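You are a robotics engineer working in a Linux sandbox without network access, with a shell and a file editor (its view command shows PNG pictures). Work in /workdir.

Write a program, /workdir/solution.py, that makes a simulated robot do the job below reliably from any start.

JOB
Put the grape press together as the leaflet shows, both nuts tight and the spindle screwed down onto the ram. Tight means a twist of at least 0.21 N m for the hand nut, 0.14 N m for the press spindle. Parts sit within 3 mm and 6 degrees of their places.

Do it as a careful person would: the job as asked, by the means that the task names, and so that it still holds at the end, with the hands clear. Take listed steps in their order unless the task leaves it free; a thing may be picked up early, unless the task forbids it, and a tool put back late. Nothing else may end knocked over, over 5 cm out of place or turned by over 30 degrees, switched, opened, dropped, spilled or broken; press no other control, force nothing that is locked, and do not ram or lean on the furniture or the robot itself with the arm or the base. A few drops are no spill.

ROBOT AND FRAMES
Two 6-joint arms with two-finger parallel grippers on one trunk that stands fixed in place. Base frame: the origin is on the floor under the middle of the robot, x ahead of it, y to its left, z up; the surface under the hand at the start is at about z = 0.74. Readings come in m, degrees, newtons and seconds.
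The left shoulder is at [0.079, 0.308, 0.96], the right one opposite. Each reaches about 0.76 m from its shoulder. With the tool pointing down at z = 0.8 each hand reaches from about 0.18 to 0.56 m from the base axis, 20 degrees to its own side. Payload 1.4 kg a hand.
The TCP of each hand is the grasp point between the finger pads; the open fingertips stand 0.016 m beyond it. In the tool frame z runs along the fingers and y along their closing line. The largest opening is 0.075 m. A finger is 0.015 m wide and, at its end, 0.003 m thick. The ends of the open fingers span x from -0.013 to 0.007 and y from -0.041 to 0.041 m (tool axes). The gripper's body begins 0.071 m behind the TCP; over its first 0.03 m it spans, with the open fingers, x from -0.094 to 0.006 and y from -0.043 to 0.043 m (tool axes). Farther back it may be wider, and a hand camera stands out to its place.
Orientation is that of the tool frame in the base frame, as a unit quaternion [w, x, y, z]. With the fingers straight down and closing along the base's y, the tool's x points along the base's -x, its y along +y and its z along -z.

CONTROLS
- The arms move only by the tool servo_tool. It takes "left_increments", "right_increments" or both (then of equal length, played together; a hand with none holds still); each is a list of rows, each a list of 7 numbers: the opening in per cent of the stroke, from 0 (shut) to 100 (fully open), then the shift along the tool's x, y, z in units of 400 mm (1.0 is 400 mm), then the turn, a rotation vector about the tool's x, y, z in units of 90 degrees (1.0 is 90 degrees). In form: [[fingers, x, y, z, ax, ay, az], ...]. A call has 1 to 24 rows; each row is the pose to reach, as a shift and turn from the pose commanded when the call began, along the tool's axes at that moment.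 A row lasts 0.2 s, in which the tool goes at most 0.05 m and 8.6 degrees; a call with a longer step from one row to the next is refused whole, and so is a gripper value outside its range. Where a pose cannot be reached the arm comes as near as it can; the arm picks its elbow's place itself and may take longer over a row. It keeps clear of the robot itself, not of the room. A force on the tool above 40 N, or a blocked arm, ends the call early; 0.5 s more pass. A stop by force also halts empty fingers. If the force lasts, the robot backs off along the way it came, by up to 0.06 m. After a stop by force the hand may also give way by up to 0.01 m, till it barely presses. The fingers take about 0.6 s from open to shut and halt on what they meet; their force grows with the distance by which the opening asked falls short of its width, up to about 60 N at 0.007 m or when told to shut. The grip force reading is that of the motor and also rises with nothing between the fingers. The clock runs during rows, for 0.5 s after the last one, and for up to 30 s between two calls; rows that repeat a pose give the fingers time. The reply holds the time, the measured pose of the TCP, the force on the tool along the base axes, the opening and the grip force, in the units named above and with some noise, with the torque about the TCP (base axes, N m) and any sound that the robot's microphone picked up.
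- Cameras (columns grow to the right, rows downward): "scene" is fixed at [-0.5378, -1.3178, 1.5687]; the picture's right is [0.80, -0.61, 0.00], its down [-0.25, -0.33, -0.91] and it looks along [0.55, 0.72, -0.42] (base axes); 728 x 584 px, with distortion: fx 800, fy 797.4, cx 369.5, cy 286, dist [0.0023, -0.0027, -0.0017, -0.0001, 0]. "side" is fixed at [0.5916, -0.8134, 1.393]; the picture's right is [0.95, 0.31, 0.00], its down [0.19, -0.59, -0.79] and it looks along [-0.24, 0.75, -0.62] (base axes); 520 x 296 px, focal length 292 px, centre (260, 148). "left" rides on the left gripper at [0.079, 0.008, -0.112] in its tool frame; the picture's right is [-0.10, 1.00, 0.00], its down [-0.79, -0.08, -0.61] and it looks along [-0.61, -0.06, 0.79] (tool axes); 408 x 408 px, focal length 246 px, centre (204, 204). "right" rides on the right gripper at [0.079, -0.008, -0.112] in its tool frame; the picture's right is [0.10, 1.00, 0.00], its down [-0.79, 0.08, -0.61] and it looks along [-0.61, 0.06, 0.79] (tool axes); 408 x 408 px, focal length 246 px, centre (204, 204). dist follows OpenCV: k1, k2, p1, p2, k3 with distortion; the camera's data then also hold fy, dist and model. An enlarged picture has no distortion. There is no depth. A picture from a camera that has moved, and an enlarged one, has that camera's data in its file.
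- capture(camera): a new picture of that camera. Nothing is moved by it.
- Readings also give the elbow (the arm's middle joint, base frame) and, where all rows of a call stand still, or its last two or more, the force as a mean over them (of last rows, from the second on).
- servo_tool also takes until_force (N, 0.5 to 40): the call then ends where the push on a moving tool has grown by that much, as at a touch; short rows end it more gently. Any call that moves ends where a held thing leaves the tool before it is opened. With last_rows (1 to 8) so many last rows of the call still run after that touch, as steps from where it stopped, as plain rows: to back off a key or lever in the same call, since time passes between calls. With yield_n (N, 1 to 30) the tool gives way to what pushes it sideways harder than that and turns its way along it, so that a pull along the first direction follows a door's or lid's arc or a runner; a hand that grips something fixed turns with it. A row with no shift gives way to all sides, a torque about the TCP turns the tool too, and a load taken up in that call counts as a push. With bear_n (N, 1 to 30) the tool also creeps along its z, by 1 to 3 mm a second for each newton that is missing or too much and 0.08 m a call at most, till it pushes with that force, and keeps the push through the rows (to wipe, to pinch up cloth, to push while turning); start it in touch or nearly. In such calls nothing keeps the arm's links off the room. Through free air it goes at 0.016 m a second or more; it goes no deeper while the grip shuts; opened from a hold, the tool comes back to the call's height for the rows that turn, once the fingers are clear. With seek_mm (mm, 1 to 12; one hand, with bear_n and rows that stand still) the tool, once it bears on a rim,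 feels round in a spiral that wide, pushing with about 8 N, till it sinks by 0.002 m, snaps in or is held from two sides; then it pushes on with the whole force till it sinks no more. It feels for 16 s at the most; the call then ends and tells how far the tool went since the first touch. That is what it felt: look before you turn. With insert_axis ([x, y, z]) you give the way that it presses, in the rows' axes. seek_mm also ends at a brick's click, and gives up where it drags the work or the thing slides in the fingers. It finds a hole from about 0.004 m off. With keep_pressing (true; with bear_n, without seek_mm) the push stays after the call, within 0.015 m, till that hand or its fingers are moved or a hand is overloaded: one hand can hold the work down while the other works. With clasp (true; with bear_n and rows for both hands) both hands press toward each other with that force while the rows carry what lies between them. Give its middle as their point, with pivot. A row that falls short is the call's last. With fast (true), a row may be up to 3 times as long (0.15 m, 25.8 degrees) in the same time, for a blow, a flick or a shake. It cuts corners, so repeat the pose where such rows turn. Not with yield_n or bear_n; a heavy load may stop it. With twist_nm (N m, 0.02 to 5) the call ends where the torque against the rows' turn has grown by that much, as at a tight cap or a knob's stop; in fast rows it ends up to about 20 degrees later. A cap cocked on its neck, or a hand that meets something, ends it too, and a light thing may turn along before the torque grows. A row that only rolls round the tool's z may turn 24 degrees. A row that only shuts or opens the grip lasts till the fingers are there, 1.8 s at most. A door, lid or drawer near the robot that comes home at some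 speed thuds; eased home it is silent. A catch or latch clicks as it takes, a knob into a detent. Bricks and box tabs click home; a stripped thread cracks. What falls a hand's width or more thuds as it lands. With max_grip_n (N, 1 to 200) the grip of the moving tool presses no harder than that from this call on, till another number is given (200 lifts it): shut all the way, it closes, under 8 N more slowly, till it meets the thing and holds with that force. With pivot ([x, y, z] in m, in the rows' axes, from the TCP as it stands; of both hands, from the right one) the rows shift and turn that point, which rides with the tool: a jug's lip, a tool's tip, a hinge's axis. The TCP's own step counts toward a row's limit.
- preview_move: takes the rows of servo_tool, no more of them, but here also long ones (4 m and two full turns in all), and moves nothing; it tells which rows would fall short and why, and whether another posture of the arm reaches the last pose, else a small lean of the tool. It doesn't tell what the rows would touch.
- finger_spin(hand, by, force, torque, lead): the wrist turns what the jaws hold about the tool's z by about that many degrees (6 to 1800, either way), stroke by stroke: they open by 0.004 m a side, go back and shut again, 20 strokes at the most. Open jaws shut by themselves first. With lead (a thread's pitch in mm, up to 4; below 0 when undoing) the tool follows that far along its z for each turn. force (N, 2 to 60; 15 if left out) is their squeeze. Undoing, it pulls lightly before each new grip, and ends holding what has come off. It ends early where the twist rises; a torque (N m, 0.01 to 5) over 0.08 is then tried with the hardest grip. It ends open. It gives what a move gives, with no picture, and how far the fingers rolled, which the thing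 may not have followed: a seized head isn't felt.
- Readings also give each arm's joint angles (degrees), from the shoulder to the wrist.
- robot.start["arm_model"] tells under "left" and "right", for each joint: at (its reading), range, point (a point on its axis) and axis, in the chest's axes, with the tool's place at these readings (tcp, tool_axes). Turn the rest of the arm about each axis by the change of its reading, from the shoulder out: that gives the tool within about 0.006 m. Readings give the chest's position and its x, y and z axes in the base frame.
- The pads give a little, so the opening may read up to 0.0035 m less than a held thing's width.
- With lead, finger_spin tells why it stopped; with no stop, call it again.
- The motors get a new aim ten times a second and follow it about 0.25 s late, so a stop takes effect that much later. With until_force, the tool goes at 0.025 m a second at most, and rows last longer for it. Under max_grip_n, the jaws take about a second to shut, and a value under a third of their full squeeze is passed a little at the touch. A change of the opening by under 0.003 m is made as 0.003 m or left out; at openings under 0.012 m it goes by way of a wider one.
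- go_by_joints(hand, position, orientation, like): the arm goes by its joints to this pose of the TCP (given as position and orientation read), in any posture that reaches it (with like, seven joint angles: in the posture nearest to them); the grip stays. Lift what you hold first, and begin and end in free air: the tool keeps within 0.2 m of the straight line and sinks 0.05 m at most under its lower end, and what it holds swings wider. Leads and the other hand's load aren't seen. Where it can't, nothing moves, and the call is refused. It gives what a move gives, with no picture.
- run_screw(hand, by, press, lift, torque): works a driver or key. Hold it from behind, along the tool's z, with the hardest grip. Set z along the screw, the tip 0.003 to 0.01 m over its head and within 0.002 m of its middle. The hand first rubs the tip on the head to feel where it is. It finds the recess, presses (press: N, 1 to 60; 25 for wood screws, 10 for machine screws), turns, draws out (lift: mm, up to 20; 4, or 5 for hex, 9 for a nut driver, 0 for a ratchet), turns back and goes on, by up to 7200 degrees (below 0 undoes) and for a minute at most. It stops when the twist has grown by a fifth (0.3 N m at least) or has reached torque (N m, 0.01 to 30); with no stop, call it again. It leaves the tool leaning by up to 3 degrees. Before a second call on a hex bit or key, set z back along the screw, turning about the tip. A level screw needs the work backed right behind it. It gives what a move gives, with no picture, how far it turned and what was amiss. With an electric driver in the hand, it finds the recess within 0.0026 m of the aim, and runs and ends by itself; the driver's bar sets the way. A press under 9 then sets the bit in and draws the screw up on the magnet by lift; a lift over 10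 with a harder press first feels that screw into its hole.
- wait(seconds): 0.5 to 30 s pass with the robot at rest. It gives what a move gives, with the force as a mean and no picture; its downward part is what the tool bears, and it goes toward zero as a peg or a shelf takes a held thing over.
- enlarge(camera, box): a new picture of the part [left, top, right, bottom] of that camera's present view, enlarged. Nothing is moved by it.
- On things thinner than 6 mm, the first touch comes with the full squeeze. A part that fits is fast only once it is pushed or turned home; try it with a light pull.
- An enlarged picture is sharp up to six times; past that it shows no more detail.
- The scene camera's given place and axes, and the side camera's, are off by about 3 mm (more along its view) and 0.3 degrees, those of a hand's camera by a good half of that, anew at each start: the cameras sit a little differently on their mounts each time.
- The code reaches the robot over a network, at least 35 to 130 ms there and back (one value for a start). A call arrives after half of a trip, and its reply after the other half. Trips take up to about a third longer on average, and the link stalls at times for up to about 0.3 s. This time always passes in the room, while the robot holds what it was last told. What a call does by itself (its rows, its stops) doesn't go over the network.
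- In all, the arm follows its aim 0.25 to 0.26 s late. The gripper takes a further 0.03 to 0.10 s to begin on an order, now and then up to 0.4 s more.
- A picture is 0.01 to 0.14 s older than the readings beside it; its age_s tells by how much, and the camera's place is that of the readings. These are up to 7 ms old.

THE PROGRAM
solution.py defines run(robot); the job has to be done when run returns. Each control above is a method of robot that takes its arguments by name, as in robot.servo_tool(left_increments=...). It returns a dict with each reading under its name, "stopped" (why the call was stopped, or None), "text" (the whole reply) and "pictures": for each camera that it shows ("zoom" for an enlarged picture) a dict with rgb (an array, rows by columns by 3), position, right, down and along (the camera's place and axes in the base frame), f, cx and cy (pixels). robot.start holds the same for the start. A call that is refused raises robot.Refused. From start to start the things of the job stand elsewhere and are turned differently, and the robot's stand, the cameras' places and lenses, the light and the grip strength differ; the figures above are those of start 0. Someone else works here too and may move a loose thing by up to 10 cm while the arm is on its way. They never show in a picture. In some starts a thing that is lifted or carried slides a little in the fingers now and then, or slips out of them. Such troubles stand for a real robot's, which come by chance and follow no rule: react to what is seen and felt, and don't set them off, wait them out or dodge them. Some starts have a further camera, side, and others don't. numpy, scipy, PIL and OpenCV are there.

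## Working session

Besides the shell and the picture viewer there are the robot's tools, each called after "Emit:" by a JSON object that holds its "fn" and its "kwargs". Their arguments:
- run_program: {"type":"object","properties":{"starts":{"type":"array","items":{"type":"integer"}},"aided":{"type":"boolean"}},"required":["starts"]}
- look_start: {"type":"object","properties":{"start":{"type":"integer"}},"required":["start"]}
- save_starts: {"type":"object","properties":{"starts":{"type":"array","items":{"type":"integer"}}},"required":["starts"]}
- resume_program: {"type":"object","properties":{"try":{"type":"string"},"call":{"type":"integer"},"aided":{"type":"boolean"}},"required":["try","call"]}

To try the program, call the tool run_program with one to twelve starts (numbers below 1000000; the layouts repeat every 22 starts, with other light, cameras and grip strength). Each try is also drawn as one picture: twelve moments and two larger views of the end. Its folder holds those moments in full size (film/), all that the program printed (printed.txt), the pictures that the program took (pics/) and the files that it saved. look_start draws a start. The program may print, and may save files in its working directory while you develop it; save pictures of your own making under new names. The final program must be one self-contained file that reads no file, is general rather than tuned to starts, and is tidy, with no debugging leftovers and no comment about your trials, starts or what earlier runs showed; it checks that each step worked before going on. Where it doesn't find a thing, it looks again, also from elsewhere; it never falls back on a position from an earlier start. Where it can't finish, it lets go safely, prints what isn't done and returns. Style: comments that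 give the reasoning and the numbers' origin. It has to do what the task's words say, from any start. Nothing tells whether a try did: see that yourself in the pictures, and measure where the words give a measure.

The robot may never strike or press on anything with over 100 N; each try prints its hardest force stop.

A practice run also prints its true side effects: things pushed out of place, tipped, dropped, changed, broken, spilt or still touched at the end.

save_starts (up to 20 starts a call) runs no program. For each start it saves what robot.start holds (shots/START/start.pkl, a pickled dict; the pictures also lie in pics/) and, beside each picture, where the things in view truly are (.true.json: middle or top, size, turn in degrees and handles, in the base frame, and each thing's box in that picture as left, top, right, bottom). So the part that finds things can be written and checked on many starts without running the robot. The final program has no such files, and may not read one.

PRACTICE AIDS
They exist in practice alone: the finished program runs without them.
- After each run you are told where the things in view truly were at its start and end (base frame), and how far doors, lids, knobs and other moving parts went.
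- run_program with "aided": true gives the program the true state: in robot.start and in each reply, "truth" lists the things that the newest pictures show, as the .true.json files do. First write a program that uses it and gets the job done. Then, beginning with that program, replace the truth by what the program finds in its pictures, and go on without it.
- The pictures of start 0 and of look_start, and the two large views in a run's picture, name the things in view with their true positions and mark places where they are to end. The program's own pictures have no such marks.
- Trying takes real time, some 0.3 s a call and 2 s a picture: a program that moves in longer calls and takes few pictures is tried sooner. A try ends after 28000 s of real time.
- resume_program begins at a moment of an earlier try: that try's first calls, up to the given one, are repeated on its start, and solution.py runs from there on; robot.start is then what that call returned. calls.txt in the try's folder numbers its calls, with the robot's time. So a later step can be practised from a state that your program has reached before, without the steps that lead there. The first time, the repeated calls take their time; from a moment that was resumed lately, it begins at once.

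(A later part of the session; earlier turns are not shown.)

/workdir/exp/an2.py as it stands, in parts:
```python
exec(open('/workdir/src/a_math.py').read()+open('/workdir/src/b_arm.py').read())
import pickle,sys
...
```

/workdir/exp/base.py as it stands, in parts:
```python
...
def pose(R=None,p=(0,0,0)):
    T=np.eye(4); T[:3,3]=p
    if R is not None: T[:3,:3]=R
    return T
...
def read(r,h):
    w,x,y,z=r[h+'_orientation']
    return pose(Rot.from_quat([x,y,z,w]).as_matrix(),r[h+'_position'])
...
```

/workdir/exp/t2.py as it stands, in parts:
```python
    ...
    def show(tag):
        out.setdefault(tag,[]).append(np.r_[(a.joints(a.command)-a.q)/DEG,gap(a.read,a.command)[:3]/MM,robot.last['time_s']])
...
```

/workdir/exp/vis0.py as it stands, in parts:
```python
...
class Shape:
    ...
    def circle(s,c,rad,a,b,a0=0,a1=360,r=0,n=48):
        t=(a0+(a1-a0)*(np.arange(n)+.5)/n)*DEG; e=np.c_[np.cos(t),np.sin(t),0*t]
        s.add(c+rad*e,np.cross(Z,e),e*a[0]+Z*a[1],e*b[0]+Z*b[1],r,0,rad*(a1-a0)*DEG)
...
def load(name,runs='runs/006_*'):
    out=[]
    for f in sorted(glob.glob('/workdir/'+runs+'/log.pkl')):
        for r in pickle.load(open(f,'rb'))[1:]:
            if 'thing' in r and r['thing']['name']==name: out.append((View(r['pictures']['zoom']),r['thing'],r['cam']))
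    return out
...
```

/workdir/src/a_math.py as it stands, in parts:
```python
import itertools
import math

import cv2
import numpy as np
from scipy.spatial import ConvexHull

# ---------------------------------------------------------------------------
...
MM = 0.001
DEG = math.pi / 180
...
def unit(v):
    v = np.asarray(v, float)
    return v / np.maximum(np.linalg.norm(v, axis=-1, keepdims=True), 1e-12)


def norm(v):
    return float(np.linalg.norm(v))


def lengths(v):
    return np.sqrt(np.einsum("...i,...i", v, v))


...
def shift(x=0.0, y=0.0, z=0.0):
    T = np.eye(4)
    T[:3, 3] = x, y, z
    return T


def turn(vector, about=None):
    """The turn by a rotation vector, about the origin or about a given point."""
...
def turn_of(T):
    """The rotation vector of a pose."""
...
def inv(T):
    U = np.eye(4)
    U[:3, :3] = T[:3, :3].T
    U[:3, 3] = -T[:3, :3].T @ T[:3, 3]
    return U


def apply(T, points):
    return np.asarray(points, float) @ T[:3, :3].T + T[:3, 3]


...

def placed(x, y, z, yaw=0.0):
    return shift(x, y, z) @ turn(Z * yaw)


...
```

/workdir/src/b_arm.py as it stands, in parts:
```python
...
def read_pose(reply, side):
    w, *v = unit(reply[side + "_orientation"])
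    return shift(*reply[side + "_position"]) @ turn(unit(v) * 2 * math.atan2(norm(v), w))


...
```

View /workdir/mine/m.png

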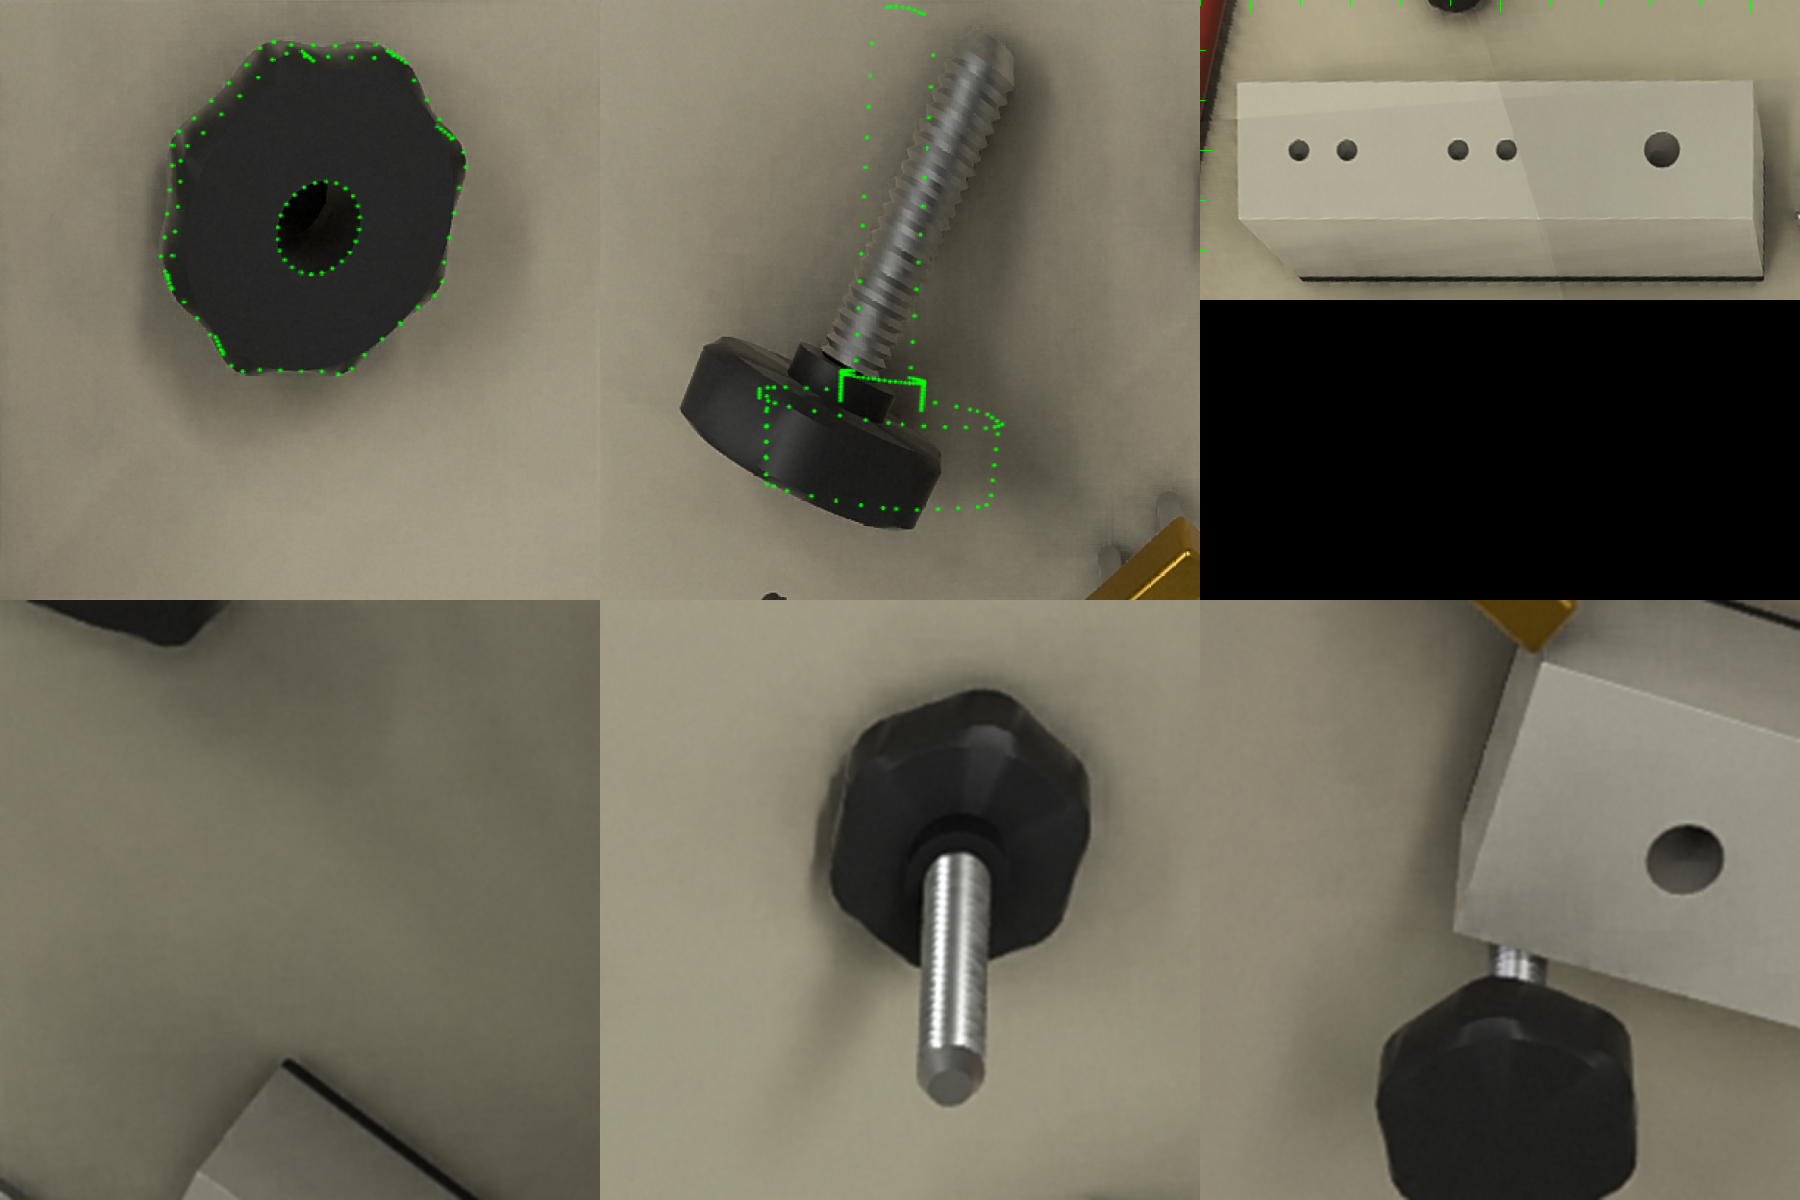

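```bash
cd /workdir; python - <<'E'
s=open('src/a_math.py').read()
s=s.replace("import numpy as np\nfrom scipy.spatial import ConvexHull\n","import numpy as np\nfrom numpy.lib.stride_tricks import sliding_window_view\n")
s=s.replace('''def placed(''','''def moved(T, step):
    """T shifted by step[:3] and turned by step[3:], both along its own axes."""
    return T @ shift(*step[:3]) @ turn(step[3:])


def step_to(A, B):
    """The step that moves A onto B."""
    D = inv(A) @ B
    return np.r_[D[:3, 3], turn_of(D)]


def adjoint(T):
    """Turns a small step along T's own axes into the same motion, told in the frame that T is given in."""
    A = np.zeros((6, 6))
    A[:3, :3] = A[3:, 3:] = T[:3, :3]
    A[:3, 3:] = np.cross(T[:3, 3], T[:3, :3].T).T
    return A


def spread(mm, degrees):
    """The covariance of a step. Either value may be one number or one for each axis."""
    return np.diag(np.r_[np.ones(3) * mm * MM, np.ones(3) * degrees * DEG] ** 2)


def ramp(value, zero, one):
    return np.clip((value - zero) / (one - zero), 0, 1)


def placed(''')
open('src/a_math.py','w').write(s)
E
cat > src/c_shapes.py <<'E'


# ---------------------------------------------------------------------------
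# Shapes: edges to find a thing by, solids to keep clear of and to be hidden by
# ---------------------------------------------------------------------------
RED, WARM, BLACK, PALE = range(4)       # paint; wood and brass; knobs; steel and white plastic
OUT, IN, UP, DOWN = (1, 0), (-1, 0), (0, 1), (0, -1)    # face normals of round things: radial, axial
ENDLESS = 9000.0


def radial(degrees):
    angles = np.asarray(degrees) * DEG
    return np.stack([np.cos(angles), np.sin(angles), 0 * angles], axis=-1)


class Shape:
    """Built in mm, kept in m.

    An edge is a row of samples, each with its two faces' normals. A sharp edge shows while either face
    does. A bevelled one shows only as the outline, its radius out from the sample, and so does the flank
    of a cylinder (side +1 or -1). A solid is what a box and an upright ring have in common.
    """

    def __init__(self, spacing):
        self.spacing, self.samples, self.solids, self.marks = spacing, [], [], []

    def edge(self, points, tangents, a, b, length, bevel=0.0, side=0):
        count = len(points)
        columns = [np.broadcast_to(v, (count, 3)) for v in (points * MM, tangents, a, b)]
        self.samples.append(np.c_[(*columns, np.tile([bevel * MM, side, length * MM / count], (count, 1)))])

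    def shares(self, length):
        count = max(2, round(length / self.spacing))
        return (np.arange(count) + 0.5) / count

    def line(self, start, end, a, b, bevel=0.0, side=0):
        way = np.subtract(end, start, dtype=float)
        self.edge(start + np.outer(self.shares(norm(way)), way), unit(way), a, b, norm(way), bevel, side)

    def arc(self, centre, radius, a, b, start=0, end=360, bevel=0.0):
        length = radius * (end - start) * DEG
        out = radial(start + (end - start) * self.shares(max(length, self.spacing * (end - start) / 24)))
        self.edge(centre + radius * out, np.cross(Z, out), out * a[0] + Z * a[1], out * b[0] + Z * b[1], length, bevel)

    def hole(self, x, y, z, radius, face=UP):
        self.arc((x, y, z), radius, face, face)

    def solid(self, stuff, low, high, ring=(0, 0, 0, ENDLESS)):
        self.solids.append([*low, *high, *ring, stuff])

    def ring(self, stuff, x, y, inner, outer, bottom, top, from_x=-ENDLESS):
        self.solid(stuff, (max(x - outer, from_x), y - outer, bottom), (x + outer, y + outer, top), (x, y, inner, outer))

    def cylinder(self, stuff, x, y, radius, bottom, top, ends=(DOWN, UP), bore=0):
        for side in (-1, 1):
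            self.line((x, y, bottom), (x, y, top), 0 * Z, 0 * Z, radius, side)
        for end in ends:
            self.arc((x, y, top if end == UP else bottom), radius, OUT, end)
        self.ring(stuff, x, y, bore, radius, bottom, top)

    def box(self, stuff, low, high, bevel=0.0):
        corners = np.array([low, high]) + [[bevel], [-bevel]]
        for k, i, j in ((0, 1, 2), (1, 2, 0), (2, 0, 1)):
            for m, n in itertools.product((0, 1), repeat=2):
                ends = corners.astype(float)
                ends[:, i], ends[:, j] = corners[m, i], corners[n, j]
                self.line(*ends, np.eye(3)[i] * (2 * m - 1), np.eye(3)[j] * (2 * n - 1), bevel)
        self.solid(stuff, np.add(low, 0.3 * bevel), np.subtract(high, 0.3 * bevel))

    def knob(self, lobes, radius, corner, dip, bottom, top):
        """A polygon with round corners, whose sides dip in a little."""
        half = 180 / lobes
        for angle in np.arange(lobes) * 2 * half:
            here, there = (radius - corner) * radial([angle, angle + 2 * half])
            before, after = radial([angle - half, angle + half])
            for z, end in ((bottom, DOWN), (top, UP)):
                out = after * (corner - dip) + Z * z
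                self.line(here + out, there + out, after, Z * end[1])
                self.arc(here + Z * z, corner, OUT, end, angle - half, angle + half)
            self.line(here + Z * bottom, here + Z * top, before, after, corner)
        self.ring(BLACK, 0, 0, 0, (radius - corner) * math.cos(half * DEG) + corner - dip, bottom, top)

    def done(self):
        E, S = np.vstack(self.samples), np.array(self.solids, float)
        self.points, self.tangents, self.face_a, self.face_b = (E[:, k:k + 3] for k in (0, 3, 6, 9))
        self.bevel, self.side, self.length = E[:, 12:].T
        self.low, self.high, self.axis = S[:, 0:3] * MM, S[:, 3:6] * MM, S[:, 6:8] * MM
        self.inner, self.outer = S[:, 8] * MM, S[:, 9] * MM
        self.bounds = np.array([self.low.min(axis=0), self.high.max(axis=0)])
        self.middle = self.bounds.mean(axis=0)
        # The skin: points spread evenly just over the surface; under each is a spot to take the colour at.
        cloud = np.random.default_rng(0).uniform(self.bounds[0] - MM, self.bounds[1] + MM, (12000, 3))
        self.skin = cloud[np.abs(self.distance(cloud) - MM) < 0.8 * MM][:260]
        slope = np.stack([self.distance(self.skin + e * 1e-5) - self.distance(self.skin) for e in np.eye(3)], axis=1)
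        self.spots = self.skin - unit(slope) * (self.distance(self.skin)[:, None] + MM)
        self.stuff = S[self.distances(self.skin).argmin(axis=1), 10].astype(int)
        if self.marks:
            marks = np.array(self.marks)
            self.spots, self.stuff = marks[:, :3] * MM, marks[:, 3].astype(int)
            self.skin = self.spots + Z * MM
        self.radius = lengths(np.vstack([self.skin, self.points]) - self.middle).max()
        return self

    def distances(self, points):
        """From each point to each solid; below zero inside."""
        p = points[..., None, :]
        box = np.maximum(self.low - p, p - self.high)
        away = lengths(p[..., :2] - self.axis)
        ring = np.maximum(np.where(self.inner > 0, self.inner - away, -1), away - self.outer)
        flat = np.maximum(lengths(np.maximum(box[..., :2], 0)) + np.minimum(box[..., :2].max(axis=-1), 0), ring)
        return np.hypot(np.maximum(flat, 0), np.maximum(box[..., 2], 0)) + np.minimum(np.maximum(flat, box[..., 2]), 0)

    def distance(self, points):
        return self.distances(points).min(axis=-1)

    def hides(self, points, eye):
        """Whether a solid lies between each point and the eye."""
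        p, way = points[:, None], (eye - points + 1e-12)[:, None]
        near, far = (self.low - p) / way, (self.high - p) / way
        enter = np.maximum(np.minimum(near, far).max(axis=-1), 0)
        leave = np.minimum(np.maximum(near, far).min(axis=-1), 1)
        off, flat = p[..., :2] - self.axis, lengths(way[..., :2])
        closest = -(off * way[..., :2]).sum(axis=-1) / flat ** 2
        miss = (off ** 2).sum(axis=-1) - (closest * flat) ** 2
        outer, inner = (np.sqrt(np.maximum(r ** 2 - miss, 0)) / flat for r in (self.outer, self.inner))
        enter, leave = np.maximum(enter, closest - outer), np.minimum(leave, closest + outer)
        return ((enter < leave) & ((enter < closest - inner) | (leave > closest + inner))).any(axis=1)

    def outline(self, eye, most=None):
        """The edge samples seen from the eye: points, the same just off the surface, tangents, lengths."""
        sight = unit(eye - self.points)
        a, b = (self.face_a * sight).sum(axis=1), (self.face_b * sight).sum(axis=1)
        shown = np.flatnonzero((self.side != 0) | np.where(self.bevel > 0, a * b < 0, np.maximum(a, b) > 0.05))
        if most and len(shown) > most:
            shown = shown[np.linspace(0, len(shown) - 1, most).astype(int)]
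        tangents, side, bevel = self.tangents[shown], self.side[shown], self.bevel[shown, None]
        outward = self.face_a[shown] + self.face_b[shown]
        across = unit(np.cross(tangents, sight[shown]))
        across *= np.where(side != 0, side, np.sign((across * outward).sum(axis=1)))[:, None]
        points = self.points[shown] + across * bevel
        lifted = points + 0.4 * MM * np.where(bevel > 0, across, outward)
        seen = ~self.hides(lifted, eye)
        return points[seen], lifted[seen], tangents[seen], self.length[shown][seen]


# The sizes below (mm) were measured in enlarged pictures of the parts. Each part's origin is in the
# middle of its underside, z up as it sits in the press.
FLOOR, ROD_X, ROD_TOP = 12, 100, 170
DISH_FLOOR, EYE_X, EYE_Y, EYE_TOP = 3, 10, 77, 78
LEG, RAM_HEIGHT, TUBE_LENGTH, BAR_HEIGHT, NUT_HEIGHT, SPINDLE_LENGTH = 22, 100, 113, 22, 18, 82
PEG_Y, PEG_FOOT, PEG_TOP, HOLDER_TOP = 35, 16, 51, 40
STAPLE_HOLES, SPINDLE_HOLE = (-70, -5), 68


def pan_shape():
    """The origin is on the table under the ring's middle; the rods are along x, the spout points to -y."""
    s = Shape(3.5)
    s.box(RED, (-122.2, -90.1, 1.9), (122.2, 90.1, 11.8), bevel=4.9)
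    for radius, face in ((74, OUT), (68, IN)):
        s.arc(Z * 23.6, radius, face, UP, -78, 258)
        s.arc(Z * 11.8, radius, face, face, -78, 258)
    s.ring(RED, 0, 0, 68, 74, 11, 23.6)
    for sign in (-1, 1):
        s.cylinder(PALE, sign * ROD_X, 0, 5, 11.8, 148, ends=(UP,))
        s.cylinder(PALE, sign * ROD_X, 0, 3.85, 148, ROD_TOP - 1, ends=())
        s.arc((sign * ROD_X, 0, ROD_TOP), 2.9, (1, 1), UP)
        s.box(RED, (sign * 11.7 - 2, -118, 11.8), (sign * 11.7 + 2, -74, 23.6))
    return s.done()


def dish_shape():
    s = Shape(3)
    s.cylinder(PALE, 0, 0, 55, 0, 17, bore=52)
    s.arc(Z * 17, 52, IN, UP)
    s.arc(Z * DISH_FLOOR, 52, IN, IN)
    s.ring(PALE, 0, 0, 0, 52, 0, DISH_FLOOR - 0.5)
    return s.done()


def half_shape():
    """The origin is the basket's axis; nine staves bulge toward +x, with two hoops and two eyes."""
    s = Shape(4)
    for middle in range(-80, 81, 20):
        for radius, face in ((65.2, OUT), (57.3, IN)):
            s.arc(0 * Z, radius, face, DOWN, middle - 8.6, middle + 8.6)
            s.arc(Z * 85, radius, face, UP, middle - 8.6, middle + 8.6)
        # Between staves only the gap's middle is taken, since its two sides are too close to tell apart.
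        for sign in (-1, 1) if abs(middle) == 80 else ():
            out = radial(middle + sign * 8.8)
            end = sign * np.cross(Z, out)
            if sign * middle > 0:
                s.line(out * 57.3, out * 57.3 + Z * 85, -out, end)
                s.line(out * 65.2, out * 65.2 + Z * 85, out, end)
                s.line(out * 57.3 + Z * 85, out * 65.2 + Z * 85, Z, end)
    s.ring(WARM, 0, 0, 57.3, 65.2, 0, 85, from_x=1.7)
    for bottom, top in ((16, 28), (64, 77)):
        s.arc(Z * bottom, 66.3, OUT, DOWN, -88, 88)
        s.arc(Z * top, 66.3, OUT, UP, -88, 88)
        s.ring(PALE, 0, 0, 65, 66.3, bottom, top, from_x=1.7)
    for y in (-EYE_Y, EYE_Y):
        s.cylinder(PALE, EYE_X, y, 8.5, 62, EYE_TOP)
        s.hole(EYE_X, y, EYE_TOP, 5.7)
    return s.done()


def staple_shape():
    s = Shape(1.5)
    s.box(WARM, (-16, -6, LEG), (16, 6, 38), bevel=2)
    for x in (-EYE_X, EYE_X):
        s.cylinder(PALE, x, 0, 2.75, 3, LEG, ends=())
        s.ring(PALE, x, 0, 0, 1.5, 0, 3)
    return s.done()


def ram_shape():
    s = Shape(3)
    s.cylinder(WARM, 0, 0, 49, 2, 14, ends=())
    s.arc(Z * 2, 47, OUT, DOWN, bevel=2)
    s.arc(Z * 14, 47, OUT, UP, bevel=2)
    s.ring(WARM, 0, 0, 0, 47.5, 0, 16)
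    s.cylinder(WARM, 0, 0, 15, 16, 94, ends=(DOWN,))
    s.cylinder(PALE, 0, 0, 15, 94, RAM_HEIGHT)
    return s.done()


def tube_shape():
    s = Shape(2)
    s.cylinder(PALE, 0, 0, 9.5, 0, TUBE_LENGTH, bore=6)
    s.hole(0, 0, TUBE_LENGTH, 6.7)
    s.hole(0, 0, 0, 6.7, DOWN)
    return s.done()


def bar_shape():
    s = Shape(3)
    s.box(RED, (-118, -15, 0), (118, 15, BAR_HEIGHT))
    for x, radius in ((-ROD_X, 6), (0, 6.85), (ROD_X, 6)):
        s.hole(x, 0, BAR_HEIGHT, radius)
        s.hole(x, 0, 0, radius, DOWN)
    return s.done()


def nut_shape():
    s = Shape(1.5)
    s.knob(8, 16, 3.8, 0.3, 4.5, 15.2)
    s.ring(BLACK, 0, 0, 0, 14, 15, NUT_HEIGHT - 0.2)
    s.arc(Z * NUT_HEIGHT, 14.3, OUT, UP, bevel=0.1)
    s.cylinder(BLACK, 0, 0, 8.4, 0, 4.5, ends=(DOWN,))
    s.hole(0, 0, NUT_HEIGHT, 4.3)
    s.hole(0, 0, 0, 4.3, DOWN)
    return s.done()


def spindle_shape(R=25, corner=6, dip=0.2, bottom=67.5, top=80, collar=9, neck=60, shaft=5.5, cone=5):
    s = Shape(2)
    s.knob(6, R, corner, dip, bottom, top)
    s.ring(BLACK, 0, 0, 0, 20, 66, SPINDLE_LENGTH)
    s.cylinder(BLACK, 0, 0, collar, neck, 66, ends=(DOWN,))
    s.cylinder(PALE, 0, 0, shaft, cone, neck, ends=())
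    s.arc(0 * Z, 3, (1, -1), DOWN)
    s.ring(PALE, 0, 0, 0, 3, 0, cone)
    return s.done()


def stand_shape(half_x, half_y, top):
    """A white block on a thin black foot."""
    s = Shape(4)
    s.box(PALE, (-half_x, -half_y, 3.7), (half_x, half_y, top))
    return s


def tube_stand_shape():
    s = stand_shape(30, 70, PEG_FOOT)
    for y in (-PEG_Y, PEG_Y):
        s.ring(PALE, 0, y, 0, 5, PEG_FOOT, PEG_TOP)
    return s.done()


def holder_shape():
    s = stand_shape(105, 27.5, HOLDER_TOP)
    for x, leg in itertools.product(STAPLE_HOLES, (-EYE_X, EYE_X)):
        s.hole(x + leg, 0, HOLDER_TOP, 4.1)
    s.hole(SPINDLE_HOLE, 0, HOLDER_TOP, 7.1)
    return s.done()


def leaflet_shape():
    """An A3 board, y up its face, with its panels' frames, the red of its drawings and a prop behind."""
    s = Shape(8)
    s.box(PALE, (-210, 0, -5), (210, 297, 0))
    s.solid(PALE, (-90, 60, -110), (90, 220, -5))
    frames = [((-199, y), (199, y)) for y in (9, 95.5, 182, 268)]
    frames += [((x, bottom), (x, top)) for x, bottom, top in
               ((-199, 9, 268), (-99.5, 9, 268), (0, 95.5, 268), (49.7, 9, 95.5), (99.5, 95.5, 268), (199, 9, 268))]
    square = [(82, 21.5), (159, 21.5), (159, 79.5), (82, 79.5)]
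    for start, end in frames + list(zip(square, square[1:] + square[:1])):
        s.line((*start, 0), (*end, 0), Z, Z)
    s.marks += [(x, y, 0, RED) for x in (89, 96, 145, 152) for y in (28, 35, 66, 73)]
    s.marks += [(x, y, 0, RED) for x, y in ((-60, 35), (-45, 30), (-30, 24), (-10, 20), (5, 30))]
    for x, y in [(-150, 9)] + list(itertools.product((-150, -50, 50, 150), (95.5, 182))):
        s.marks += [(x + dx, y + dy, 0, RED) for dx, dy in ((-26, 18), (18, 10))]
        s.marks += [(x + dx, y + dy, 0, PALE) for dx, dy in ((-40, 45), (42, 45), (-15, 78))]
    return s.done()


def fingers_shape(opening):
    """Both fingers as the hand's own camera sees them: the edges of their front faces."""
    s = Shape(2)
    half = opening / MM / 2
    sections = [(15.5, 6, 1, 2), (0, 6.5, 0.3, 4.5), (-20, 8, 1.5, 9.5), (-40, 6.8, 1.8, 18.5)]
    for sign in (-1, 1):
        for (z0, x0, *near), (z1, x1, *far) in zip(sections, sections[1:]):
            for y0, y1 in zip(near, far):
                s.line((x0, sign * (half + y0), z0), (x1, sign * (half + y1), z1), X, X)
    s.solid(BLACK, (-60, -40, -70), (0, 40, -60))
    return s.done()
E
cat > src/d_vision.py <<'E'


# ---------------------------------------------------------------------------
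# Pictures: scoring and fitting a shape's pose against one picture
# ---------------------------------------------------------------------------
SLANTS = 8      # edge directions told apart when scanning


def camera_pose(picture):
    u, _, v = np.linalg.svd(np.array([picture[axis] for axis in ("right", "down", "along")]).T)
    T = shift(*picture["position"])
    T[:3, :3] = u @ v
    return T


class View:
    """A picture and what is worked out from it. Poses and points are in the camera's frame."""

    def __init__(self, rgb, focal, centre):
        self.rgb, self.focal, self.centre = np.asarray(rgb, np.float32), focal, np.asarray(centre, float)
        self.size = np.array(self.rgb.shape[1::-1])
        # Logarithms make a contrast count the same in light and shade; the 20 keeps black from being all grain.
        self.tones = cv2.GaussianBlur(np.log(self.rgb + 20), (0, 0), 0.8)
        self.blind = np.zeros(self.rgb.shape[:2], np.float32)

    @classmethod
    def of(cls, picture):
        return cls(picture["rgb"], picture["f"], (picture["cx"] - 0.5, picture["cy"] - 0.5))

    def project(self, points):
        return self.centre + self.focal * points[..., :2] / np.maximum(points[..., 2:], 1e-3)

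    def inside(self, pixels, margin=3):
        return ((pixels > margin) & (pixels < self.size - 1 - margin)).all(axis=-1)

    @cached_property
    def halved(self):
        view = View(cv2.pyrDown(self.rgb), self.focal / 2, self.centre / 2)
        view.blind = cv2.pyrDown(self.blind)
        return view

    def reduced(self, scale):
        """The picture halved until a pixel is about `scale` of the present ones."""
        return self.halved.reduced(scale / 2) if scale > 1.5 and self.size.min() > 60 else self

    @cached_property
    def gradients(self):
        return cv2.Sobel(self.tones, -1, 1, 0) / 8, cv2.Sobel(self.tones, -1, 0, 1) / 8

    @cached_property
    def grain(self):
        """The gradient that blank surfaces show."""
        return float(np.percentile(np.hypot(*map(lengths, self.gradients)), 35))

    @cached_property
    def layers(self):
        """One map of edges for each slant, then one for each stuff."""
        gx, gy = self.gradients
        slopes = [lengths(gx * math.cos(a) + gy * math.sin(a)) for a in np.arange(SLANTS) * math.pi / SLANTS]
        layers = []
        for k, slope in enumerate(slopes):
            edges = ramp(slope - 1.3 * slopes[k - SLANTS // 2], self.grain, self.grain + 0.03) * (1 - self.blind)
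            # Where edges lie all about, as on print, a match says little.
            layers.append(cv2.GaussianBlur(edges, (0, 0), 0.9) - cv2.blur(edges, (15, 15)))
        hue, saturation, value = cv2.split(cv2.cvtColor(self.rgb / 255, cv2.COLOR_RGB2HSV))
        hue = (hue + 60) % 360 - 60
        # The table stays under a saturation of 0.4 in any light; red lies round 0 degrees, wood and brass at 20 to 50.
        lit = ramp(value, 0.08, 0.16)
        red = ramp(saturation, 0.28, 0.42) * ramp(hue, 19, 12) * ramp(hue, -40, -25) * lit
        warm = ramp(saturation, 0.4, 0.52) * ramp(hue, 10, 17) * ramp(hue, 70, 58) * lit
        black = ramp(value / np.percentile(value, 92), 0.5, 0.33) * (1 - np.maximum(red, warm))
        pale = 1 - np.maximum(np.maximum(red, warm), black)
        return np.array(layers + [stuff * (1 - self.blind) for stuff in (red, warm, black, pale)], np.float32)

    @cached_property
    def padded(self):
        return np.pad(self.layers, ((0, 0), (2 * WIDEST_SCAN,) * 2, (2 * WIDEST_SCAN,) * 2))

    def windows(self, layers, pixels, weights, reach):
        """The weighted sum of the layers' surroundings at the pixels."""
        corner = np.round(pixels).astype(int) + 2 * WIDEST_SCAN - reach
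        side = 2 * reach + 1
        near = ((corner >= 0) & (corner + side <= self.size + 4 * WIDEST_SCAN)).all(axis=1)
        stack = sliding_window_view(self.padded, (side, side), axis=(1, 2))
        return np.tensordot(weights[near].astype(np.float32), stack[layers[near], corner[near, 1], corner[near, 0]], 1)

    def edges_near(self, pixels, normals, reach):
        """How far along each normal the likeliest edge lies, and how clear it is (0 to 1)."""
        offsets = np.arange(-math.ceil(reach) - 1, math.ceil(reach) + 1.1, 0.5)
        lines = pixels[:, None] + normals[:, None] * offsets[:, None]
        along = normals[:, None, ::-1] * [1.5, -1.5]
        tones = sum(cv2.remap(self.tones, (lines + k * along).astype(np.float32), None, cv2.INTER_LINEAR,
                              borderMode=cv2.BORDER_REPLICATE) for k in (-1, 0, 1)) / 3
        slope, offsets = lengths(tones[:, 2:] - tones[:, :-2]), offsets[2:-2]
        before, here, after = slope[:, :-2], slope[:, 1:-1], slope[:, 2:]
        merit = np.minimum(here, 0.12) * (here > before) * (here >= after) * np.exp(-0.5 * (offsets / (0.6 * reach)) ** 2)
        best = np.arange(len(pixels)), merit.argmax(axis=1)
        peak = 0.25 * (before - after)[best] / np.minimum((before + after - 2 * here)[best], -1e-6)
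        floor = 0.006 + 1.5 * self.grain
        return offsets[best[1]] + np.clip(peak, -0.5, 0.5), ramp(here[best], floor, floor + 0.05) * (merit[best] > 0)


WIDEST_SCAN = 24    # pixels to either side; farther searches use a reduced picture


def trace(view, pose, points, tangents, spans):
    """Pixels, normals and lengths in pixels of edge samples."""
    pixels = view.project(apply(pose, points))
    along = view.project(apply(pose, points + tangents * spans[:, None])) - pixels
    return pixels, unit(along)[:, ::-1] * [1, -1], lengths(along)


def scan(view, shape, pose, reach, hidden=None):
    """How well edges and colours agree with the picture, for each shift of the shape across it."""
    eye = inv(pose)[:3, 3]
    points, lifted, tangents, spans = shape.outline(eye, most=220)
    few = np.arange(min(len(shape.skin), 110))
    few = few[~shape.hides(shape.skin[few], eye)]
    seen = np.ones(len(points), bool)
    if hidden:
        seen, few = ~hidden(lifted), few[~hidden(shape.skin[few])]
    pixels, normals, spans = trace(view, pose, points[seen], tangents[seen], spans[seen])
    slants = np.round(np.arctan2(normals[:, 1], normals[:, 0]) / math.pi * SLANTS).astype(int) % SLANTS
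    edges = view.windows(slants, pixels, spans / (spans.sum() + 1e-9), reach)
    spots = view.project(apply(pose, shape.spots[few]))
    # Steel mirrors whatever is near, so it counts little beside paint, wood and knobs.
    weights = np.where(shape.stuff[few] == PALE, 0.25, 1.0)
    return edges, view.windows(SLANTS + shape.stuff[few], spots, weights / (weights.sum() + 1e-9), reach)


def shifted(view, shape, pose, scores):
    """The pose shifted across the picture to where the scores peak."""
    peak = np.array(np.unravel_index(scores.argmax(), scores.shape))[::-1] - len(scores) // 2
    return shift(*(peak * apply(pose, shape.middle)[2] / view.focal), 0) @ pose


class Fit:
    """A shape's pose fitted to a picture, starting from a guess whose covariance is `doubt`.

    pose      in the camera's frame
    weight    what the picture alone says of it: the inverse covariance of a step along the shape's axes
    share     how much of the outline is in view
    support   how much of that lies on edges of the picture
    colour    how much of the surface in view has the right colour
    """

    def __init__(self, view, shape, guess, doubt, hidden=None, start=None):
        self.view, self.shape, self.pose = view, shape, guess if start is None else start
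        self.guess, self.prior = guess, np.linalg.inv(doubt)
        self.hidden = (lambda points: hidden(apply(self.pose, points))) if hidden else None
        self.share = self.support = self.colour = 0.0
        scale = view.focal / max(apply(guess, shape.middle)[2], 0.03)
        about_middle = adjoint(shift(*-shape.middle))
        across = guess[:2, :3] @ (about_middle @ doubt @ about_middle.T)[:3, :3] @ guess[:2, :3].T
        sigma = scale * math.sqrt(np.linalg.eigvalsh(across)[-1])
        coarse = view.reduced(max(sigma / 6, min(sigma / 2, shape.radius * scale / 40)))
        shrink = coarse.focal / view.focal
        reach = int(np.clip(3 * sigma * shrink, 2, WIDEST_SCAN))
        edges, colour = scan(coarse, shape, self.pose, reach, self.hidden)
        away = np.hypot(*np.mgrid[-reach:reach + 1, -reach:reach + 1]) / (sigma * shrink + 1)
        self.pose = shifted(coarse, shape, self.pose, edges + 0.3 * colour - 0.008 * away ** 2)
        levels = [view]
        while levels[0] is not coarse:
            levels.insert(0, levels[0].halved)
        for level in levels:
            if not self.refine(level, (5, 4, 3, 3) if level is coarse else (3, 2.5, 2)):
                return
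        if self.refine(view, (2, 2)):
            spots = view.project(apply(self.pose, shape.spots))
            seen = view.inside(spots) & ~shape.hides(shape.skin, inv(self.pose)[:3, 3])
            if hidden:
                seen &= ~self.hidden(shape.skin)
            weights = np.where(shape.stuff[seen] == PALE, 0.25, 1.0)
            x, y = np.round(spots[seen] / 2).astype(int).T
            self.colour = (weights @ view.halved.layers[SLANTS + shape.stuff[seen], y, x] + 0.7) / (weights.sum() + 1)

    def refine(self, view, reaches):
        """Gauss-Newton steps that draw the outline onto the nearest edges."""
        points, lifted, tangents, spans = self.shape.outline(inv(self.pose)[:3, 3])
        pixels, _, drawn = trace(view, self.pose, points, tangents, spans)
        seen = view.inside(pixels) & (apply(self.pose, points)[:, 2] > 0.02)
        if self.hidden:
            seen[seen] = ~self.hidden(lifted[seen])
        if seen.sum() < 8:
            return False
        self.share = spans[seen].sum() / spans.sum()
        points, tangents, spans = points[seen], tangents[seen], spans[seen]
        for reach in reaches:
            pixels, normals, drawn = trace(view, self.pose, points, tangents, spans)
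            off, clear = view.edges_near(pixels, normals, reach)
            seen_at = apply(self.pose, points)
            depthward = -(normals * seen_at[:, :2]).sum(axis=1) / seen_at[:, 2]
            slope = (np.c_[normals, depthward] * view.focal / seen_at[:, 2:]) @ self.pose[:3, :3]
            J = np.c_[slope, np.cross(points, slope)]
            # Eight pixels of clear edge count as one measurement good to a pixel.
            counts = np.minimum(drawn / 8, 1)
            weights = counts * clear / (1 + (off / (0.4 * reach)) ** 2)
            self.weight, self.pull = J.T @ (J * weights[:, None]), J.T @ (weights * off)
            step = np.linalg.solve(self.weight + self.prior, self.pull + self.prior @ step_to(self.pose, self.guess))
            self.pose, self.pull = moved(self.pose, step), self.pull - self.weight @ step
        self.support = counts @ (ramp(clear, 0, 0.4) * ramp(np.abs(off), 1.8, 0.9)) / counts.sum()
        return True
E
sed -i 's/^import math$/import math\nfrom functools import cached_property/' src/a_math.py
cat > exp/load.py <<'E'
import glob,pickle,sys,time,json
exec(''.join(open(f).read() for f in sorted(glob.glob('/workdir/src/*.py'))))
np.set_printoptions(precision=2,suppress=True,linewidth=170)
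def draw(view,shape,pose,hidden=None,im=None,col=(0,255,0),k=1):
    if im is None: im=cv2.resize(view.rgb.astype('u1')[...,::-1],None,fx=k,fy=k,interpolation=cv2.INTER_CUBIC)
    p,l,t,s=shape.outline(inv(pose)[:3,3])
    if hidden: p=p[~hidden(apply(pose,l))]
    for u in (view.project(apply(pose,p))+.5)*k-.5:
        if abs(u).max()<5000: cv2.circle(im,tuple((u*16).round().astype(int)),13,col,-1,cv2.LINE_AA,4)
    return im
def sheet(ims,name='/workdir/mine/m.png',cols=3,size=600):
    ims=[cv2.resize(i,None,fx=size/i.shape[1],fy=size/i.shape[1],interpolation=cv2.INTER_AREA) for i in ims]; H=max(i.shape[0] for i in ims)
    ims=[cv2.copyMakeBorder(i,0,H-i.shape[0],0,size-i.shape[1],0) for i in ims]
    while len(ims)%cols: ims.append(ims[0]*0)
    cv2.imwrite(name,np.vstack([np.hstack(ims[i:i+cols]) for i in range(0,len(ims),cols)]))
def picture(f):
    p=json.load(open(f+'.json')); p['rgb']=cv2.imread(f+'.png')[...,::-1]; return p
def tune(build,free,views,poses,doubt=None,psig=2,rounds=4,hid=None):
    """fits builder keywords"""
    par=dict(zip(build.__code__.co_varnames,build.__defaults__)); p0=dict(par); poses=list(poses); G=list(poses); doubt=spread(3,3) if doubt is None else doubt
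    for it in range(rounds):
        sh=build(**par); n=len(free); H=np.eye(n)/psig**2; g=np.array([p0[k]-par[k] for k in free])/psig**2; sup=[]
        alts=[build(**{**par,k:par[k]+.01}) for k in free]
        for j,v in enumerate(views):
            h=hid[j] if hid else None
            F=Fit(v,sh,G[j],doubt,h,start=poses[j]) if it==0 else FF[j]
            if it==0 and j==0: FF=[]
            if it==0: FF.append(F)
            F.shape=sh; F.refine(v,(4,3,3)); poses[j]=P=F.pose; sup.append(F.support); eye=inv(P)[:3,3]
            pts,l,t,s=sh.outline(eye); ok=v.inside(v.project(apply(P,pts)))
            if h: ok&=~h(apply(P,l))
            pts,t,s=pts[ok],t[ok],s[ok]; px,nr,dr=trace(v,P,pts,t,s); off,cl=v.edges_near(px,nr,5 if it<rounds-2 else 3); w=np.minimum(dr/8,1)*cl/(1+(off/2)**2)
            Js=[]
            for a in alts:
                q=a.outline(eye)[0]; i=lengths(pts[:,None]-q).argmin(1); d=q[i]-pts; d[lengths(d)>5e-5]=0; Js.append(((v.project(apply(P,pts+d))-px)*nr).sum(1)/.01)
            Js=np.array(Js).T; Jp=np.array([((v.project(apply(moved(P,e*1e-6),pts))-px)*nr).sum(1)/1e-6 for e in np.eye(6)]).T
            A=np.linalg.inv(Jp.T@(Jp*w[:,None])+F.prior); B=Js.T@(Jp*w[:,None])
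            H+=Js.T@(Js*w[:,None])-B@A@B.T; g+=Js.T@(w*off)-B@A@(Jp.T@(w*off)+F.prior@step_to(P,G[j]))
        x=np.linalg.solve(H,g)
        for k,d in zip(free,x): par[k]+=d
    sd=np.sqrt(np.diag(np.linalg.inv(H))); print(' '.join(f'{k}={par[k]:.2f}({s:.2f})' for k,s in zip(free,sd)),'support',np.array(sup))
    return build(**par),poses
def survey(s):
    st,o=pickle.load(open(glob.glob(f'/workdir/runs/*_start{s}/survey.pkl')[0],'rb')); T={}
    for v in o:
        t=v['truth']; t=t['things'] if isinstance(t,dict) else t
        for x in t: T[(x['name'],tuple(x['centre']))]=x
        v['pic']=dict(v['pic'],rgb=cv2.imdecode(v['pic']['rgb'],1)); p=v['pic']
        v['big']=dict(p,rgb=cv2.imdecode(v['big'],1),f=p['f']*3,cx=p['cx']*3,cy=p['cy']*3)
    for f in glob.glob(f'/workdir/shots/{s}/pics/*.true.json'):
        for x in json.load(open(f))['things']: T[(x['name'],tuple(x['centre']))]=x
    return st,o,list(T.values())
def crop(p,P,w):
    v=View.of(p); u=v.project(apply(inv(camera_pose(p)),P)); x,y=np.clip((u-w).astype(int),0,None)
    return View(v.rgb[y:y+2*w,x:x+2*w],v.focal,v.centre-[x,y])
E
cat > exp/m_sp.py <<'E'
exec(open('/workdir/exp/load.py').read())
t=time.time(); sh=spindle_shape(); print(time.time()-t)
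V=[];P=[]
def add(v,p,cands):
    C=inv(camera_pose(p)); F=[Fit(v,sh,C@T@turn(Z*a*DEG),spread(7,4)) for T in cands for a in(0,15,30,45)]
    f=max(F,key=lambda f:f.support+f.colour); print(np.array([f.support,f.colour,f.share])); V.append(v); P.append(f.pose)
p=picture('/workdir/runs/011_start22/pics/012_zoom')
lying=lambda c:[shift(*c)@turn(Z*y*DEG)@turn(Y*73*DEG)@shift(0,0,-.041) for y in range(0,360,12)]
t=time.time(); add(View.of(p),p,lying((.426,-.438,.757))[-6:]); print((time.time()-t)/24)
st,o,T=survey(3); add(crop(o[9]['big'],[.552,-.195,.78],150),o[9]['big'],[shift(.552,-.195,.822)@turn(X*math.pi)])
st,o,T=survey(2); add(crop(o[6]['big'],[.451,-.245,.757],150),o[6]['big'],lying((.451,-.245,.757)));add(crop(o[11]['big'],[.451,-.245,.757],150),o[11]['big'],lying((.451,-.245,.757)))
sh,P=tune(spindle_shape,['corner','dip','bottom','top','collar','neck','shaft','cone'],V,P,rounds=6)
sheet([draw(v,sh,p,k=2) for v,p in zip(V,P)],cols=4,size=450)
E
python exp/m_sp.py
```

```text
0.029337167739868164
[0.48 0.92 1.  ]
0.00902541478474935
[0.8  0.98 1.  ]
[0.62 0.98 1.  ]
[0.67 0.95 1.  ]
corner=5.90(1.44) dip=-0.03(0.20) bottom=68.06(0.37) top=82.06(0.42) collar=9.35(0.12) neck=60.83(0.34) shaft=5.33(0.05) cone=5.00(2.00) support [0.55 0.77 0.63 0.65]
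```

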